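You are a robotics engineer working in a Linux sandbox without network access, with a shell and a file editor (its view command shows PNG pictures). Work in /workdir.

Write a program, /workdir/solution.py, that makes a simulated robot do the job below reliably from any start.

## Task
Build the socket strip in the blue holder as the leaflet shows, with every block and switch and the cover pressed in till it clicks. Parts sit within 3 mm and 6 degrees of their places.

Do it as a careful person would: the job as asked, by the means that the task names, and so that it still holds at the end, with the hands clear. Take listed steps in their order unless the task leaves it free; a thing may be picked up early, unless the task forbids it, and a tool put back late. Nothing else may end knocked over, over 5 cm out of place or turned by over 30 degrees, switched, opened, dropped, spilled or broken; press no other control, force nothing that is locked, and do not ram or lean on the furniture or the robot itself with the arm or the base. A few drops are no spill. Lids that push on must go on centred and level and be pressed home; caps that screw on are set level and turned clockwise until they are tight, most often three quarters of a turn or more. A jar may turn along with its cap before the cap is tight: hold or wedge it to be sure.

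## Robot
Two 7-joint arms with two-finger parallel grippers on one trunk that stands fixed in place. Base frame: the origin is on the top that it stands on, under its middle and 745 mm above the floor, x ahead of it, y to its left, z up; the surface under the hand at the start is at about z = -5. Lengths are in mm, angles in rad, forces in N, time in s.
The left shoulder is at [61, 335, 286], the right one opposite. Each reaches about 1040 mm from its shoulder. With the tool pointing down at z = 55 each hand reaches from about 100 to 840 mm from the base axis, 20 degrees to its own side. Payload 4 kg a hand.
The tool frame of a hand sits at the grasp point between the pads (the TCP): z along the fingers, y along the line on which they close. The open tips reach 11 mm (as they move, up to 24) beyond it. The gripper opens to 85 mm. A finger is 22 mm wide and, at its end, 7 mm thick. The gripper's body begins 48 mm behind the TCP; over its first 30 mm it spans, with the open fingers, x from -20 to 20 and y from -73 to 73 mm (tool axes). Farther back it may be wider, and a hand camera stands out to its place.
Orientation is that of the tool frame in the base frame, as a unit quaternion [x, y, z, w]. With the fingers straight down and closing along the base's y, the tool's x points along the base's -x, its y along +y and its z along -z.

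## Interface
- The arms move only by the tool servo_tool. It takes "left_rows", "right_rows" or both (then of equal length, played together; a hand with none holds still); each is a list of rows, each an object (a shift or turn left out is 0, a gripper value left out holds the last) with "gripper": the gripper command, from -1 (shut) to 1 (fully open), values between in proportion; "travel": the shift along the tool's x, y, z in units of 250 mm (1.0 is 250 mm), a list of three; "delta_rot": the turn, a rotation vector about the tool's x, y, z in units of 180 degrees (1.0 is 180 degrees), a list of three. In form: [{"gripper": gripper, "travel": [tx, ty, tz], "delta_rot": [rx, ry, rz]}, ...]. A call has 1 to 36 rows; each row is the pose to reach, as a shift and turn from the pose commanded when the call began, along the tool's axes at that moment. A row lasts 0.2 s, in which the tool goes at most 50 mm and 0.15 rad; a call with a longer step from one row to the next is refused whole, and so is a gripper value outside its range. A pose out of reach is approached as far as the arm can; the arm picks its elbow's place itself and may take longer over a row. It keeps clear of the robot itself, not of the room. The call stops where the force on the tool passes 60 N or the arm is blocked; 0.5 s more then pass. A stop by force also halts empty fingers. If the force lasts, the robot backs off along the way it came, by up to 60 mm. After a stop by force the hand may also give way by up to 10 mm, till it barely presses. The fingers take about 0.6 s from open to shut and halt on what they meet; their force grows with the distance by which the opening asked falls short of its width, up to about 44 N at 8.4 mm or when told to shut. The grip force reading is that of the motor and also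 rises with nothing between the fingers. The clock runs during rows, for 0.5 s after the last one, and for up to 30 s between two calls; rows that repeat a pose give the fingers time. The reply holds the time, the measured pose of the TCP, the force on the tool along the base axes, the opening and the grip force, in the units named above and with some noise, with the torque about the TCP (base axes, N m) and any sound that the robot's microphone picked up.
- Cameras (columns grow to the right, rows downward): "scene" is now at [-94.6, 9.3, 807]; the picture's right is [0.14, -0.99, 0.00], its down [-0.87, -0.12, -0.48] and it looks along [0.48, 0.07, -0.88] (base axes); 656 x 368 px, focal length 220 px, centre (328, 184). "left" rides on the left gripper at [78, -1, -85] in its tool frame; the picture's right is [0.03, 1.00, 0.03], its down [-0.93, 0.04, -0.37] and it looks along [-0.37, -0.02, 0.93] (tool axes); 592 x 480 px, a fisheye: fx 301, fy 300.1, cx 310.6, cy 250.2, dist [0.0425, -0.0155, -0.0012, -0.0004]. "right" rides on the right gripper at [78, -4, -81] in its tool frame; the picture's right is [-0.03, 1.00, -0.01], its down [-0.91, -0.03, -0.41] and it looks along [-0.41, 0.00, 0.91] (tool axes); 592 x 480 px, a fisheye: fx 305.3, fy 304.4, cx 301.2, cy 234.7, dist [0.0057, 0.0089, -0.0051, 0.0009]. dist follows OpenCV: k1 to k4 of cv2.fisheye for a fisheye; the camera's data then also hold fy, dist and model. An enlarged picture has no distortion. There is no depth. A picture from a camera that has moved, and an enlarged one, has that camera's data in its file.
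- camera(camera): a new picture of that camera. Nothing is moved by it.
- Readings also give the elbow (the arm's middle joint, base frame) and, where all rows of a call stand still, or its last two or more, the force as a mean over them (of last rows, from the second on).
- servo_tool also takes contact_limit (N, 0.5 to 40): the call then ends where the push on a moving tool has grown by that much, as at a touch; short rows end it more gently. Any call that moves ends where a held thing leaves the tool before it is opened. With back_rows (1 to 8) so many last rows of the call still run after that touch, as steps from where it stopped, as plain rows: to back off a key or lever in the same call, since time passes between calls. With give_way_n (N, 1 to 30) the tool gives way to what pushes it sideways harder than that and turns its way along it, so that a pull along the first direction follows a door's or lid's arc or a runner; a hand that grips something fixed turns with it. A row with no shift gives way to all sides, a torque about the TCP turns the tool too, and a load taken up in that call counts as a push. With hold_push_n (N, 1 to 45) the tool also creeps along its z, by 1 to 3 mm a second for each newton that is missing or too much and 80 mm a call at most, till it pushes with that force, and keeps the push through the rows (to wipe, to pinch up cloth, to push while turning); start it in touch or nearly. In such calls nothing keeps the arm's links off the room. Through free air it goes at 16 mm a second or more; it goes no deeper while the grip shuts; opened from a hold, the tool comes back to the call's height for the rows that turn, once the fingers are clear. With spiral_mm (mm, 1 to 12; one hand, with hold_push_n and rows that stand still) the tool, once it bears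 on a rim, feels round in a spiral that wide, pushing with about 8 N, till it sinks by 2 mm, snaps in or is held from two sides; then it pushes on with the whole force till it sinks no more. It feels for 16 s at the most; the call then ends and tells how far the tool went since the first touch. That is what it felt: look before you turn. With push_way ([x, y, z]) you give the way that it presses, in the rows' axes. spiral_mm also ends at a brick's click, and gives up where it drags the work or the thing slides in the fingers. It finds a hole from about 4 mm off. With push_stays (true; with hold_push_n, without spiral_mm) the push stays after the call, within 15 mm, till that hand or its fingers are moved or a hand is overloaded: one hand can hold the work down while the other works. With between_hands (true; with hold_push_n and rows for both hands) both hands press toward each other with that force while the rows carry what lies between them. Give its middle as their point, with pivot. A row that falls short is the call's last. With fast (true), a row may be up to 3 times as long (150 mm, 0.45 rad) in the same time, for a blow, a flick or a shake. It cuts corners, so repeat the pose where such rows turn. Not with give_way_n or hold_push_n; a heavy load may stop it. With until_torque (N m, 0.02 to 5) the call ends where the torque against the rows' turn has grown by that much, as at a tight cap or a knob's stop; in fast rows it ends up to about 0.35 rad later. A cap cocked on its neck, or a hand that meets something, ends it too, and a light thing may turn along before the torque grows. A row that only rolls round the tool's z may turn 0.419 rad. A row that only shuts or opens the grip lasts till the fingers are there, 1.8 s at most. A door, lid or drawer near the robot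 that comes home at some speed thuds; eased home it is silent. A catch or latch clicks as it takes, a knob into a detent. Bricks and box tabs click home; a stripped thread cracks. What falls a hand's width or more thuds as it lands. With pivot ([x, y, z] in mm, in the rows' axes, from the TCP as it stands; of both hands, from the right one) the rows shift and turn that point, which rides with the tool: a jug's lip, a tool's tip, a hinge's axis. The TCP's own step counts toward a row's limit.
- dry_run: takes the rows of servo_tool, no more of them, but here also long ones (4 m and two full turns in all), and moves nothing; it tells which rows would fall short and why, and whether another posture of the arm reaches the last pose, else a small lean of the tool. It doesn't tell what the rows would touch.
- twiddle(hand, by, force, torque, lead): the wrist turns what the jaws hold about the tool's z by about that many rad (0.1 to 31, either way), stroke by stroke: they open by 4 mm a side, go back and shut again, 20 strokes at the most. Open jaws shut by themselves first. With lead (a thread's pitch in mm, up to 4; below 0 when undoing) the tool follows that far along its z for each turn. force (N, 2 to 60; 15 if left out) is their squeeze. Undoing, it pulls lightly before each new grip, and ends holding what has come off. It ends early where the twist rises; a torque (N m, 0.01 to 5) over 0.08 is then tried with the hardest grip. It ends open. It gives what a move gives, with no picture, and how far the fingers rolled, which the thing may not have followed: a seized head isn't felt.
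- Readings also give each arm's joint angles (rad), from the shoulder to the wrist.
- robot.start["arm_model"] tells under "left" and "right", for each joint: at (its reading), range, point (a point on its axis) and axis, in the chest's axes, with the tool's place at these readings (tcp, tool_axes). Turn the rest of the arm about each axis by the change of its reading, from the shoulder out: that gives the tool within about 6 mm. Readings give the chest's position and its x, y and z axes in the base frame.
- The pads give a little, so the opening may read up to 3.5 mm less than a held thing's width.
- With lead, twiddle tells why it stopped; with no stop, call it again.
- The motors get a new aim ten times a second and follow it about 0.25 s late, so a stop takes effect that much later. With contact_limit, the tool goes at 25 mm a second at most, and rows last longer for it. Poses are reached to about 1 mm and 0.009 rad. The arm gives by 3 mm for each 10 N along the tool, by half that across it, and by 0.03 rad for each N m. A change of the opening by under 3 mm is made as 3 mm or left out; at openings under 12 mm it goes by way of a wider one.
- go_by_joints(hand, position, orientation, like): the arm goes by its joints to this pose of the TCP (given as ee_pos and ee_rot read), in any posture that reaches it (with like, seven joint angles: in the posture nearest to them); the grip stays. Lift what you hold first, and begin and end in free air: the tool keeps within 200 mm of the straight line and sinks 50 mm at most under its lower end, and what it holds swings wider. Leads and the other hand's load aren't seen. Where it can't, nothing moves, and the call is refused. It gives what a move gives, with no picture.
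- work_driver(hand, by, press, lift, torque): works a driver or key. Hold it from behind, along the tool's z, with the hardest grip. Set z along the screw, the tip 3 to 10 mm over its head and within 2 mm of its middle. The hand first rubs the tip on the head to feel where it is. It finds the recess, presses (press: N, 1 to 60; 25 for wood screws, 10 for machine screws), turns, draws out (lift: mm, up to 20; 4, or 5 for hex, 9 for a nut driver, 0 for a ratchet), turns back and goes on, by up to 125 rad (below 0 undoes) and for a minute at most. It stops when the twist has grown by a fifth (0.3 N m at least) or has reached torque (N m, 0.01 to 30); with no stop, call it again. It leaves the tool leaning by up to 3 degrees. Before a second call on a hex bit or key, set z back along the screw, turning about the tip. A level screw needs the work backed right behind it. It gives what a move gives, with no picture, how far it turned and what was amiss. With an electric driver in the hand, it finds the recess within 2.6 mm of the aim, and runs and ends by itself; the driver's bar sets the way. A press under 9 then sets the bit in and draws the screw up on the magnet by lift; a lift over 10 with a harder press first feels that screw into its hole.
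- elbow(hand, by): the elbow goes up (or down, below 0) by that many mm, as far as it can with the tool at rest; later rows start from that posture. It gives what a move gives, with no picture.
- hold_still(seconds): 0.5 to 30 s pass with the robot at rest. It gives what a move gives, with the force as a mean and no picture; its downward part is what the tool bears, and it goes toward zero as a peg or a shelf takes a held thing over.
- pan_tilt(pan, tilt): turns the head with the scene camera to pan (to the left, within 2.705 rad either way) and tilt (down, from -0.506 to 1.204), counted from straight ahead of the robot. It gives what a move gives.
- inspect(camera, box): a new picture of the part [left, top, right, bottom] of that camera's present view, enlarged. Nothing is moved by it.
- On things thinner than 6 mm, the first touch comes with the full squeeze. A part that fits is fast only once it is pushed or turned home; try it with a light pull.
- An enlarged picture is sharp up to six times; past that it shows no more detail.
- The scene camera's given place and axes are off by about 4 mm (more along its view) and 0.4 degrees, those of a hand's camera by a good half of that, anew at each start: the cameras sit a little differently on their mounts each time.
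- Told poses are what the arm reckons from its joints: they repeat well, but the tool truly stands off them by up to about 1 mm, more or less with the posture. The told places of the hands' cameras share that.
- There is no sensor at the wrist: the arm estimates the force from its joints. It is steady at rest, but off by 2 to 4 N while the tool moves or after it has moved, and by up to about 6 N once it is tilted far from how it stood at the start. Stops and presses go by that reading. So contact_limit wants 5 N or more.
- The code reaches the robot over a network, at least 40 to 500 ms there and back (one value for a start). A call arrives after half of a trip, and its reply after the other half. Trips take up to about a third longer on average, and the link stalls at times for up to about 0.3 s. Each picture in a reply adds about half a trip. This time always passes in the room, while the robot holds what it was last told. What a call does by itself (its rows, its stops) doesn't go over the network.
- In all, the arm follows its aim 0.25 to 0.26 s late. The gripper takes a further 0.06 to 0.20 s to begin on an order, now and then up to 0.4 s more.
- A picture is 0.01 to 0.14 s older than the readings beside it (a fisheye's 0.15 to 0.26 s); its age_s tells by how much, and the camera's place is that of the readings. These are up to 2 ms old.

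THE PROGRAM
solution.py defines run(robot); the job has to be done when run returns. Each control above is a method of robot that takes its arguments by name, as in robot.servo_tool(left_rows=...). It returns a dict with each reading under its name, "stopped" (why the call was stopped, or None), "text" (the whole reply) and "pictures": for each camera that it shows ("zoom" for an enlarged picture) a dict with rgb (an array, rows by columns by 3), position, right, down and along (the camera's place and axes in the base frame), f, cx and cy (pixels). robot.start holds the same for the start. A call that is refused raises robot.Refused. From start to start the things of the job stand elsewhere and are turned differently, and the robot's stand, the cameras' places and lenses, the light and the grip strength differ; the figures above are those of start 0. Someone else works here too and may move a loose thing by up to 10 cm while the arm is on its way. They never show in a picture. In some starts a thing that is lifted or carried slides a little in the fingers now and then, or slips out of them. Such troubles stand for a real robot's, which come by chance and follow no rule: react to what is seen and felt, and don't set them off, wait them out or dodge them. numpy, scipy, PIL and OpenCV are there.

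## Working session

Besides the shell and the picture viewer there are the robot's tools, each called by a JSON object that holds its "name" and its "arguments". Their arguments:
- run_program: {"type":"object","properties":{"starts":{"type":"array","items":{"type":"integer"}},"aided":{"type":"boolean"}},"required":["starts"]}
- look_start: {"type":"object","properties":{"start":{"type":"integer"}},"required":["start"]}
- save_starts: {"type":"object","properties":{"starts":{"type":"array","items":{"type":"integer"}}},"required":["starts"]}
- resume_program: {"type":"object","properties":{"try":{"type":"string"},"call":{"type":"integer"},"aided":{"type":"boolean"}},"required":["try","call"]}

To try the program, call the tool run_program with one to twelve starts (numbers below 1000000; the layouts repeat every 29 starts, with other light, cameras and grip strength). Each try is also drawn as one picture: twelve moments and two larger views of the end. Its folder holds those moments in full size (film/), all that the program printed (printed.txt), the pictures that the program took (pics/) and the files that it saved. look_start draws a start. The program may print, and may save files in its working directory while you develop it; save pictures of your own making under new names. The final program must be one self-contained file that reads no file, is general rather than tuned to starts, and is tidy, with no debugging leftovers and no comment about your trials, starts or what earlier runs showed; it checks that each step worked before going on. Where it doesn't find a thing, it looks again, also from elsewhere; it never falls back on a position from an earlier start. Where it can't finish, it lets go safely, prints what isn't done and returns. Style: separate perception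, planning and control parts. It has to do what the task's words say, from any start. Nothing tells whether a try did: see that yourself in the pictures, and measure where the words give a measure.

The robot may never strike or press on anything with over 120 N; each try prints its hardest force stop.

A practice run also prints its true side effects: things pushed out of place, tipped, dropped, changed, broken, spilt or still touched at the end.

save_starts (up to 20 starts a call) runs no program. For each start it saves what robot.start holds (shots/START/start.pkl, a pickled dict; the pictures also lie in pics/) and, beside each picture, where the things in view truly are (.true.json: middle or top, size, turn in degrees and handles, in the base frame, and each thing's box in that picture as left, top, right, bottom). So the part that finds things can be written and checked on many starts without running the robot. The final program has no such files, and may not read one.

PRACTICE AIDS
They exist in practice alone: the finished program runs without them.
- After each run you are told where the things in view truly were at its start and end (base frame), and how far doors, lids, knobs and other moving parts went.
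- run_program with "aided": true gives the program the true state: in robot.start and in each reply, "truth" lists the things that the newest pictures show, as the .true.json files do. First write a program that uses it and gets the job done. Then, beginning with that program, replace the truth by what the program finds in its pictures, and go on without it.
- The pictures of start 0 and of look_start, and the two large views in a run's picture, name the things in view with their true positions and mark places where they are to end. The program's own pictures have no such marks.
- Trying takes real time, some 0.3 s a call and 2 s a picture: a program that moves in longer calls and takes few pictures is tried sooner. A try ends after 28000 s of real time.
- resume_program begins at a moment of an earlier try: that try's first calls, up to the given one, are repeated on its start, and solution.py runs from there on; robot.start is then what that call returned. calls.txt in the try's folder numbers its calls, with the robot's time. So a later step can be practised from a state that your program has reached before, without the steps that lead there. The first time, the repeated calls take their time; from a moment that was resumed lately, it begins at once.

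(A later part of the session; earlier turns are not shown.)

```bash
cd /workdir && ls -la . src && wc -l src/*.py && cat src/00_head.py src/10_geometry.py src/15_robot.py
```

```text
.:
total 88
drwxr-xr-x  9 agent agent  4096 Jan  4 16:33 .
drwxr-xr-x 22 root  root   4096 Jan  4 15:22 ..
drwxr-xr-x  2 agent agent  4096 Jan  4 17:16 data
drwxr-xr-x  2 agent agent  4096 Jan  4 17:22 dev
drwxr-xr-x  2 agent agent  4096 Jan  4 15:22 pics
drwxr-xr-x 36 agent agent  4096 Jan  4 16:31 runs
drwxr-xr-x 14 agent agent  4096 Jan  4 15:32 shots
-rw-r--r--  1 agent agent 45871 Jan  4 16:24 solution.py
drwxr-xr-x  2 agent agent  4096 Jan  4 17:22 src
drwxr-xr-x  3 agent agent  4096 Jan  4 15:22 start0
-rw-r--r--  1 agent agent   578 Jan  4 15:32 tab.py

src:
total 104
drwxr-xr-x 2 agent agent  4096 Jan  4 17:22 .
drwxr-xr-x 9 agent agent  4096 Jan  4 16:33 ..
-rw-r--r-- 1 agent agent   358 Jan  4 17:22 00_head.py
-rw-r--r-- 1 agent agent  6929 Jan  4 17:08 10_geometry.py
-rw-r--r-- 1 agent agent  5801 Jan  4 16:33 15_robot.py
-rw-r--r-- 1 agent agent  8701 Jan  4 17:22 20_kit.py
-rw-r--r-- 1 agent agent 12130 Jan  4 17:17 30_vision.py
-rw-r--r-- 1 agent agent 10187 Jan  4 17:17 35_search.py
-rw-r--r-- 1 agent agent  2242 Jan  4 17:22 38_clutter.py
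-rw-r--r-- 1 agent agent  7012 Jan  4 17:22 40_bench.py
-rw-r--r-- 1 agent agent  4835 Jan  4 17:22 50_space.py
-rw-r--r-- 1 agent agent 10606 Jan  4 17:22 55_plan.py
-rw-r--r-- 1 agent agent  4644 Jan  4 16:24 60_arm.py
   11 src/00_head.py
  191 src/10_geometry.py
  116 src/15_robot.py
  171 src/20_kit.py
  243 src/30_vision.py
  199 src/35_search.py
   39 src/38_clutter.py
  134 src/40_bench.py
   90 src/50_space.py
  195 src/55_plan.py
  102 src/60_arm.py
 1491 total
"""Builds the socket strip in the blue holder as its leaflet shows."""

from functools import cached_property, lru_cache
from heapq import heappop, heappush
from itertools import count, permutations, product

import cv2
import numpy as np
from scipy.ndimage import distance_transform_edt, label, map_coordinates
from scipy.spatial.transform import Rotation

# ======================================================================
# Geometry
# ======================================================================

EX, EY, EZ = np.eye(3)
QUARTER = np.pi / 2


def unit(v):
    v = np.asarray(v, float)
    return v / (np.linalg.norm(v, axis=-1, keepdims=True) + 1e-12)


def turn(rotvec):
    return cv2.Rodrigues(np.asarray(rotvec, float))[0]


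def rotvec_of(matrix):
    return Rotation.from_matrix(matrix).as_rotvec()


def heading(v):
    return np.arctan2(v[1], v[0])


def wrapped(angle):
    return (angle + np.pi) % (2 * np.pi) - np.pi


def swing(a, b):
    """The least turn that brings the direction a to b."""
    axis = np.cross(a, b)
    return turn(unit(axis) * np.arctan2(np.linalg.norm(axis), np.dot(a, b)))


def grid(xs, ys, zs):
    return np.stack(np.meshgrid(xs, ys, zs, indexing="ij"), -1).astype(float)


def sides_of(half):
    """Outward direction and both ends for each side of a level rectangle round the origin."""
    for out, along in ((EX, EY), (-EX, EY), (EY, EX), (-EY, EX)):
        middle, arm = out * abs(out[:2] @ half), along * abs(along[:2] @ half)
        yield out, middle - arm, middle + arm


class Pose:
    """A rigid frame: origin p, axes in the columns of R."""

    def __init__(self, p=(0, 0, 0), R=np.eye(3)):
        self.p, self.R = np.array(p, float), np.array(R, float)

    def __matmul__(self, other):
        return Pose(self.p + self.R @ other.p, self.R @ other.R)

    def __call__(self, points):
        return np.asarray(points, float) @ self.R.T + self.p

    def local(self, points):
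        return (np.asarray(points, float) - self.p) @ self.R

    def inverse(self):
        return Pose(-self.R.T @ self.p, self.R.T)

    def moved(self, shift):
        return Pose(self.p + shift, self.R)

    def raised(self, height):
        return self.moved(EZ * height)

    def turned(self, rotvec, about=None):
        about = self.p if about is None else about
        R = turn(rotvec)
        return Pose(about + R @ (self.p - about), R @ self.R)

    def nudged(self, x):
        """Shifted by x[:3] and turned by x[3:6], both in its own axes."""
        return self @ Pose(x[:3], turn(x[3:6]))

    def towards(self, other, share):
        step = self.inverse() @ other
        return self @ Pose(step.p * share, turn(rotvec_of(step.R) * share))

    def gap(self, other):
        """Distance and angle to another pose."""
        return np.linalg.norm(other.p - self.p), np.linalg.norm(rotvec_of(self.R.T @ other.R))


class Box:
    """A solid box round the origin of a pose, padded all round by a radius."""

    def __init__(self, pose, half, radius=0.0):
        self.pose, self.half, self.radius = pose, np.array(half, float), radius

    @classmethod
    def between(cls, low, high):
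        low, high = np.array(low, float), np.array(high, float)
        return cls(Pose((low + high) / 2), np.abs(high - low) / 2)

    @classmethod
    def capsule(cls, a, b, radius):
        way = np.subtract(b, a)
        return cls(Pose(a + way / 2, swing(EZ, unit(way))), EZ * np.linalg.norm(way) / 2, radius)

    def grown(self, margin):
        return Box(self.pose, np.maximum(self.half + margin, 0), self.radius)

    def scaled(self, scale):
        return Box(Pose(self.pose.p * scale, self.pose.R), self.half * scale)

    def placed(self, frame):
        return Box(frame @ self.pose, self.half, self.radius)

    def corners(self):
        return self.pose(np.array(list(product((-1, 1), repeat=3))) * (self.half + self.radius))

    def surface(self, step):
        points = grid(*[np.linspace(-h, h, int(np.ceil(2 * h / step)) + 1) for h in self.half]).reshape(-1, 3)
        return self.pose(points[(np.abs(points) > self.half - 1e-6).any(1)])

    def distance(self, points):
        d = np.abs(self.pose.local(points)) - self.half
        return np.linalg.norm(np.maximum(d, 0), axis=-1) + np.minimum(d.max(-1), 0) - self.radius

    def entry(self, eye, ways):
        """After what multiple of each way a ray from the eye enters the box; infinite where it misses."""
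        start, half = self.pose.local(eye), self.half + self.radius
        ways = ways @ self.pose.R + 1e-9
        a, b = (-half - start) / ways, (half - start) / ways
        enter, leave = np.minimum(a, b).max(-1), np.maximum(a, b).min(-1)
        return np.where((enter < leave) & (leave > 0), enter, np.inf)

    def hides(self, eye, points):
        return self.entry(eye, points - eye) < 1


class Edges:
    """Points along the edges of a model. Each has its edge's direction, the normals of the two faces
    that meet there and, where that is known, the direction in which the brighter side lies."""

    def __init__(self, rows=np.zeros((0, 5, 3))):
        self.rows = rows
        self.points, self.tangents, self.face_a, self.face_b, self.bright = rows.transpose(1, 0, 2)

    @classmethod
    def line(cls, a, b, step, faces=(EZ, EZ), bright=(0, 0, 0)):
        a, b = np.array(a, float), np.array(b, float)
        count = max(1, int(round(np.linalg.norm(b - a) / step)))
        rows = np.tile(np.array([a, unit(b - a), *faces, bright], float), (count, 1, 1))
        rows[:, 0] += (np.arange(count)[:, None] + 0.5) / count * (b - a)
        return cls(rows)

    @classmethod
    def rectangle(cls, centre, half, step, bright=0):
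        """A level rectangle; bright is 1 where the outside is the brighter side, -1 for the inside."""
        return cls.join(cls.line(a + centre, b + centre, step, bright=out * bright) for out, a, b in sides_of(half))

    @classmethod
    def rim(cls, z, half, step, slopes):
        """A level rectangle between two rings of faces whose normals rise at these angles."""
        return cls.join(cls.line(a + EZ * z, b + EZ * z, step, [out * np.cos(s) + EZ * np.sin(s) for s in slopes])
                        for out, a, b in sides_of(half))

    @classmethod
    def circle(cls, centre, radius, bright=0, raised=False):
        outs = [turn(EZ * angle)[:, 0] for angle in np.linspace(0, 2 * np.pi, 16, endpoint=False)]
        return cls(np.array([[centre + out * radius, np.cross(EZ, out), EZ, out if raised else EZ, out * bright]
                             for out in outs]))

    @classmethod
    def join(cls, many):
        return cls(np.concatenate([edges.rows for edges in many]))

    def __getitem__(self, which):
        return Edges(self.rows[which])

    def __len__(self):
        return len(self.rows)

    def placed(self, pose, scale=1.0):
        rows = self.rows @ pose.R.T
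        rows[:, 0] = (rows[:, 0] + pose.p) * scale
        return Edges(rows)

    def facing(self, eye):
        """Which points face an eye; what is only drawn on a face must not be seen edge-on."""
        sight = unit(eye - self.points)
        front = np.maximum((sight * self.face_a).sum(1), (sight * self.face_b).sum(1))
        return front > 0.2 * (self.face_a == self.face_b).all(1)


# ======================================================================
# Models: the robot
# ======================================================================

UPPER_ARM, FOREARM, WRIST_TO_TCP = 420.8, 314.3, 309.5
JOINT_LOW = np.array([-2.9, -2.0, -2.9, 0.3, -2.8, -1.9, -2.8])
JOINT_HIGH = np.array([2.9, 2.0, 2.9, 2.49, 2.8, 1.9, 2.8])
JOINT_LEVERS = np.array([400, 400, 300, 400, 200, 330, 120])
FULL_OPENING = 85.0
PAD_HALF_WIDTH, PAD_THICKNESS, PAD_LENGTH, PAD_RUBBER = 11.0, 6.57, 37.5, 1.41
FINGERTIPS = np.array([0, 0, 24.0])
FINGERS_DOWN = np.diag([1.0, -1.0, -1.0])
MAST = [Box.capsule((0, 0, 0), (0, 0, 55), 54), Box.between((-60, -28, 80), (73, 28, 108)),
        Box.capsule((-5, 0, 105), (-135, 0, 740), 22)]


def tip_reach(opening):
    """How far the fingertips stand beyond the TCP; they swing on links 57 mm long."""
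    return np.sqrt(57.15 ** 2 - (opening / 2 - 5) ** 2) - 32.8


def finger_boxes(opening):
    """Both fingers with their linkage, in the tool's frame."""
    half, tip = opening / 2, tip_reach(opening)
    pieces = [(PAD_HALF_WIDTH, half, half + PAD_THICKNESS, tip - PAD_LENGTH, tip),
              (8, half + PAD_THICKNESS, half + 14, tip - 22, tip - 3),
              (10, half + PAD_THICKNESS, half + 21, tip - 40, tip - 22),
              (20, half, half + 34, tip - 62, tip - 41),
              (20, half, 64 + opening / 9, -95, -48 + opening / 8),
              (20, 0, half, -95, -48)]
    return [Box.between((-x, side * y0, z0), (x, side * y1, z1))
            for x, y0, y1, z0, z1 in pieces for side in (1, -1)]


def pad_edges(opening):
    """The edges of the finger pads as the hand's own camera sees them, in the tool's frame."""
    tip, x, lines = tip_reach(opening - 0.4), PAD_HALF_WIDTH, []
    for side in (1, -1):
        inner, seam, outer = side * (opening / 2 + np.array([0, PAD_RUBBER, PAD_THICKNESS]))
        lines += [((x, seam, tip - 35), (x, seam, tip - 6), EY * side),
                  ((x, outer, tip - 35), (x, outer, tip - 6), EY * 0),
                  ((-x, inner, tip - 34), (-x, inner, tip - 6), -EX),
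                  ((x, inner + side, tip - PAD_LENGTH), (x, outer - side, tip - PAD_LENGTH), EZ),
                  ((-7, inner, tip), (7, inner, tip), EZ)]
    return Edges.join(Edges.line(a, b, 1.0, (-EZ, -EZ), bright) for a, b, bright in lines)


@lru_cache(maxsize=None)
def hand_balls(opening):
    """The hand and wrist as balls (x, y, z, radius) in the tool's frame."""
    boxes = finger_boxes(opening)
    fine = np.concatenate([box.surface(7) for box in boxes[:4]])
    coarse = np.concatenate([box.surface(20) for box in boxes[4:]])
    body = [(0, 0, -90, 46), (0, 0, -130, 48), (0, 0, -180, 48), (0, 0, -245, 48), (0, 0, -310, 58),
            (85, 0, -95, 31), (55, 0, -120, 30), (-40, 0, -97, 30), (50, 25, -152, 40), (50, -25, -152, 40)]
    return np.concatenate([as_balls(fine, 0), as_balls(coarse, 2), body])


def as_balls(points, radius):
    return np.column_stack([points, np.full(len(points), float(radius))])


class Chain:
    """The kinematics of one arm. Joint values times signs are the robot's own readings."""

    def __init__(self, side):
        sign = 1 if side == "left" else -1
        self.shoulder = np.array([60.0, 330.0 * sign, 285.8])
        self.signs = np.array([-sign, 1, sign, 1, sign, 1, sign])

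    def links(self, q):
        """Elbow, wrist and tool pose."""
        upper = turn(EZ * q[0]) @ turn(EY * q[1])
        fore = upper @ turn(EZ * q[2]) @ turn(EY * q[3])
        hand = fore @ turn(EZ * q[4]) @ turn(EY * q[5]) @ turn(EZ * (q[6] + np.pi))
        elbow = self.shoulder + UPPER_ARM * upper[:, 2]
        wrist = elbow + FOREARM * fore[:, 2]
        return elbow, wrist, Pose(wrist + WRIST_TO_TCP * hand[:, 2], hand)

    def tool(self, q):
        return self.links(q)[2]

    def stand(self, q):
        """Foot plate, column and upper arm as solids."""
        foot = self.shoulder * [1, 1, 0]
        return [Box(Pose(foot - 10 * EZ), (51, 51, 10)), Box.capsule(foot, self.shoulder, 48),
                Box.capsule(self.shoulder, self.links(q)[0], 62)]

    def solids(self, q):
        elbow, wrist, tool = self.links(q)
        return self.stand(q) + [Box.capsule(elbow, wrist, 60), Box.capsule(wrist, tool.p, 60),
                                Box.between((-60, -75, -180), (110, 75, 24)).placed(tool)]

    def posture(self, tool, bend):
        """The elbow-up posture for a tool pose with the wrist bent either way (1, -1), if in reach."""
        way = tool.p - WRIST_TO_TCP * tool.R[:, 2] - self.shoulder
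        span = np.linalg.norm(way)
        elbow = np.arccos(np.clip((span ** 2 - UPPER_ARM ** 2 - FOREARM ** 2) / (2 * UPPER_ARM * FOREARM), -1, 1))
        lift = np.arccos(way[2] / span) - np.arctan2(FOREARM * np.sin(elbow), UPPER_ARM + FOREARM * np.cos(elbow))
        rest = (turn(EZ * heading(way)) @ turn(EY * (lift + elbow))).T @ tool.R
        roll, pitch = heading(bend * rest[:, 2]), bend * np.arccos(np.clip(rest[2, 2], -1, 1))
        twist = heading(-(turn(EZ * roll) @ turn(EY * pitch)).T @ rest[:, 0])
        q = np.array([heading(way), lift, 0, elbow, roll, pitch, twist])
        return q if (q > JOINT_LOW).all() and (q < JOINT_HIGH).all() else None

    def with_tips_at(self, q, point):
        """The posture q with shoulder and elbow reset so that the fingertips come near a point."""
        q, free = q.copy(), [0, 1, 3]
        for _ in range(8):
            here = self.tool(q)(FINGERTIPS)
            slopes = np.array([self.tool(q + 1e-3 * step)(FINGERTIPS) - here for step in np.eye(7)[free]]) / 1e-3
            q[free] += np.clip(np.linalg.solve(slopes @ slopes.T + 400 * np.eye(3), slopes @ (point - here)), -0.3, 0.3)
            q[free] = np.clip(q, JOINT_LOW, JOINT_HIGH)[free]
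        return q
```

```bash
cd /workdir && cat src/20_kit.py
```

```text
# ======================================================================
# Models: the kit (nominal sizes in mm; its true scale is measured)
# ======================================================================

SWITCH_COLOURS = ("red", "yellow", "green", "blue")
POCKETS = ("mains", "fuse", "breaker", "lamp") + ("switch", "outlet") * 4 + ("charger",)
FOOTPRINTS = {"mains": (22, 30), "fuse": (12, 28), "breaker": (18, 18), "lamp": (12, 12),
              "switch": (15, 24), "outlet": (38, 32), "charger": (20, 24)}
BODY_PAINTS = {"mains": "black", "fuse": "brown", "breaker": "grey", "lamp": "orange",
               "switch": "black", "outlet": "cream", "charger": "purple"}
KEY_PAINTS = {**BODY_PAINTS, "breaker": "red", "outlet": "white"}
KNOBS = {"breaker": (5, 5, 3), "lamp": (4, 4, 1.6), "switch": (5.7, 10, 3)}
BLOCK_TOP, CHAMFER, POCKET_WALL = 17.0, 1.1, 4.6
RAIL_HALF, COVER_HALF, RACK_HALF = (130, 1, 10), (182.8, 29.1, 16.5), (144.8, 34.1, 6.1)
DECK_HALF, HOLDER_HALF = (179.7, 26.05), (204.7, 40.8)
SLOT_Y, RACK_SLOT_Y, RACK_RAIL_Z = 22.2, 17.1, 7.5

# Heights in the base's frame, whose origin is the middle of its deck.
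RIM_Z, FLOOR_Z, LIP_Z, HOLDER_Z, TABLE_Z = 1.41, -10.4, -10.4, -9.06, -18.3

LEAFLET_HALF_WIDTH, LEAFLET_HEIGHT, LEAFLET_LEAN = 213.5, 302.0, np.radians(30)
LEAFLET_SWITCH_SPOTS = [(45, y, 0) for y in (-95, -118, -141.5, -165)]

# Hue (degrees) with its tolerance, range of saturation, range of brightness against the table's.
PAINTS = {"red": (357, 13, 0.3, 1, 0.5, 9), "yellow": (54, 10, 0.35, 1, 0.6, 9),
          "green": (137, 18, 0.3, 1, 0.4, 9), "blue": (222, 18, 0.3, 1, 0.4, 9),
          "purple": (265, 13, 0.25, 1, 0.4, 9), "orange": (20, 13, 0.33, 1, 0.9, 9),
          "brown": (11, 17, 0.18, 1, 0.25, 1.2), "wood": (32, 13, 0.3, 1, 0.5, 9),
          "cream": (52, 30, 0.09, 0.4, 0.6, 9), "black": (0, 180, 0, 0.25, 0, 0.65),
          "grey": (0, 180, 0, 0.13, 0.55, 1.8), "white": (0, 180, 0, 0.24, 1.2, 9)}


class Shape:
    """What a thing looks like (edges, marks, dabs of paint) and the room it takes (solids, body first).

    A dab is a point, the normal of its face and the name of a paint."""

    def __init__(self, solids, edges, dabs=(), marks=(), scale=1.0):
        self.nominal = solids, edges, dabs, marks
        self.solids = [box.scaled(scale) for box in solids]
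        self.body, self.half = self.solids[0], self.solids[0].half
        self.marks = Edges.join([Edges(), *marks]).placed(Pose(), scale)
        self.edges = Edges.join([*edges, *marks]).placed(Pose(), scale)
        self.dabs = np.array([[*np.multiply(point, scale), *normal, list(PAINTS).index(paint)]
                              for point, normal, paint in dabs]).reshape(-1, 7)

    def at_scale(self, scale):
        return Shape(*self.nominal, scale)

    def in_sight(self, view, pose, points):
        seen, eye = view.shows(pose(points)), pose.local(view.camera.p)
        for box in self.solids:
            seen &= ~box.grown(-np.minimum(CHAMFER, box.half / 2)).hides(eye, points)
        return seen

    def edges_in(self, view, pose, edges=None):
        edges = self.edges if edges is None else edges
        return edges[edges.facing(pose.local(view.camera.p)) & self.in_sight(view, pose, edges.points)]

    def dabs_in(self, view, pose):
        points, normals = self.dabs[:, :3], self.dabs[:, 3:6]
        facing = (unit(pose.local(view.camera.p) - points) * normals).sum(1) > 0.25
        return self.dabs[facing & self.in_sight(view, pose, points)]


def pocket_middles():
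    pitches = np.array([FOOTPRINTS[kind][0] + POCKET_WALL for kind in POCKETS])
    return np.cumsum(pitches) - pitches / 2 - pitches.sum() / 2


def pocket_outlines(z, margin):
    return [Edges.rectangle((x, 0, z), np.array(FOOTPRINTS[kind]) / 2 + margin, 3, bright=1)
            for x, kind in zip(pocket_middles(), POCKETS)]


def upright_edges(half, step):
    return [Edges.line(np.multiply(half, (x, y, -1)), np.multiply(half, (x, y, 1)), step, (EX * x, EY * y))
            for x, y in product((1, -1), repeat=2)]


def block_marks(kind, half):
    """The details that tell a block's top from its foot."""
    top = EZ * BLOCK_TOP
    marks = {
        "mains": [Edges.circle(top + EY * y, radius, bright) for y in (4.4, -4.4)
                  for radius, bright in ((5.3, 1), (1.4, -1))],
        "fuse": [Edges.rectangle(top, (0.75, 8), 1.5, bright=1)],
        "breaker": [Edges.circle(top + EZ * 2.6, 4.9, raised=True)],
        "lamp": [Edges.circle(top + EZ * 1.3, 3.7, raised=True)],
        "switch": [Edges.rim(4, half[:2], 3, (0, 0))],
        "outlet": [Edges.circle(top + EY * y, 3, bright=1) for y in (9.1, -9.1)],
        "charger": [Edges.rectangle(top + EX * x, (1.6, 4.5), 1.5, bright=1) for x in (4.2, -4.2)],
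    }[kind]
    contact = Edges.rectangle((0, 0, 0), (3, 5.5), 1.5)
    return marks + [contact.placed(Pose((0, side * half[1], -3.5), turn(-EX * side * QUARTER)))
                    for side in (1, -1) if kind != "lamp"]


def block_dabs(kind, colour, half):
    dabs = []
    for axis, side in product(range(3), (1, -1)):
        normal = np.eye(3)[axis] * side
        for a, b in product((-0.55, 0.55), repeat=2):
            point = np.insert([a, b], axis, side) * half
            paint = "white" if kind == "outlet" and normal[2] > 0 else BODY_PAINTS[kind]
            dabs.append((point, normal, colour if colour and point[2] > 4 else paint))
        if kind == "breaker":
            dabs += [(EZ * (BLOCK_TOP + 1.7) + normal * (3, 3, 1), normal, "red")] * 3
    return dabs


def block_shape(kind, colour):
    half = np.array([*np.divide(FOOTPRINTS[kind], 2), BLOCK_TOP])
    edges = upright_edges(half - EZ * CHAMFER, 2)
    for end in (1, -1):
        edges += [Edges.rim(end * (BLOCK_TOP - CHAMFER), half[:2], 2, (0, end * QUARTER / 2)),
                  Edges.rim(end * BLOCK_TOP, half[:2] - CHAMFER, 2, (end * QUARTER / 2, end * QUARTER))]
    solids = [Box(Pose(), half)] + ([Box(Pose(EZ * BLOCK_TOP), KNOBS[kind])] if kind in KNOBS else [])
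    return Shape(solids, edges, block_dabs(kind, colour, half), block_marks(kind, half))


def base_shape():
    edges = pocket_outlines(0.3, 0.35) + pocket_outlines(RIM_Z, 1.45)
    edges += [Edges.rectangle(EZ * 0, DECK_HALF, 4, bright=-1), Edges.rectangle(EZ * HOLDER_Z, HOLDER_HALF, 2)]
    edges += [Edges.rectangle((0, y, -0.9), (130.7, 1.35), 6, bright=1) for y in (SLOT_Y, -SLOT_Y)]
    dabs = [(point, EZ, "blue") for point in Edges.rectangle(EZ * HOLDER_Z, (198, 36.5), 25).points]
    solids = [Box(Pose(EZ * (TABLE_Z + top) / 2), (*half, (top - TABLE_Z) / 2))
              for half, top in ((DECK_HALF, 0), (HOLDER_HALF, HOLDER_Z))]
    return Shape(solids, edges, dabs)


def assembly_shape(members):
    """Several shapes, each with its pose, as one."""
    return Shape([box.placed(pose) for shape, pose in members for box in shape.solids],
                 [shape.edges.placed(pose) for shape, pose in members])


def cover_shape():
    *half, top = COVER_HALF
    edges = [Edges.rectangle(EZ * top, half, 3, bright=-1), Edges.rim(-top, half, 6, (0, -QUARTER))]
    dabs = [((x, y, top), EZ, "white") for x, y in product(pocket_middles(), (23, -23))]
    dabs += [((x, 0, top), EZ, "black") for x in pocket_middles()]
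    return Shape([Box(Pose(), COVER_HALF)], edges, dabs, pocket_outlines(top, 0.7))


def rail_shape():
    *half, top = RAIL_HALF
    ends = [Edges.line((x, -0.7, top), (x, 0.7, top), 0.2) for x in (half[0], -half[0])]
    edges = [Edges.rim(top, half, 4, (0, QUARTER)), *upright_edges(RAIL_HALF, 2), *ends]
    return Shape([Box(Pose(), RAIL_HALF)], edges)


def rack_shape():
    *half, top = RACK_HALF
    dabs = [((x, y, top), EZ, "wood") for x, y in product(np.linspace(-138, 138, 12), (28, -28))]
    edges = [Edges.rectangle(EZ * top, half, 4), Edges.rim(-top, half, 4, (0, -QUARTER))]
    return Shape([Box(Pose(), RACK_HALF)], edges, dabs)


def leaflet_shape():
    """Origin in the middle of its foot, x up the sheet, z out of its face."""
    w, h = LEAFLET_HALF_WIDTH, LEAFLET_HEIGHT
    edges = [Edges.rectangle((h / 2, 0, 0), (h / 2, w), 6)]
    edges += [Edges.line((x, -w + 9, 0), (x, w - 9, 0), 12) for x in (7, 95, 183.5, 272)]
    edges += [Edges.line((95, y, 0), (272, y, 0), 8) for y in (-204.5, -102, 0, 102, 204.5)]
    edges += [Edges.line((7, y, 0), (95, y, 0), 8) for y in (-204.5, -51, 102, 204.5)]
    prop = Box.between((0, -w, 0), (h * 0.85, w, 60)).placed(Pose().turned(-2 * LEAFLET_LEAN * EY, EX * h))
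    dabs = [(point, EZ, "grey") for point in grid((15, 80, 170), np.linspace(-195, 195, 8), [0]).reshape(-1, 3)]
    return Shape([Box.between((0, -w, -40), (h, w, 0)), prop], edges, dabs)
```

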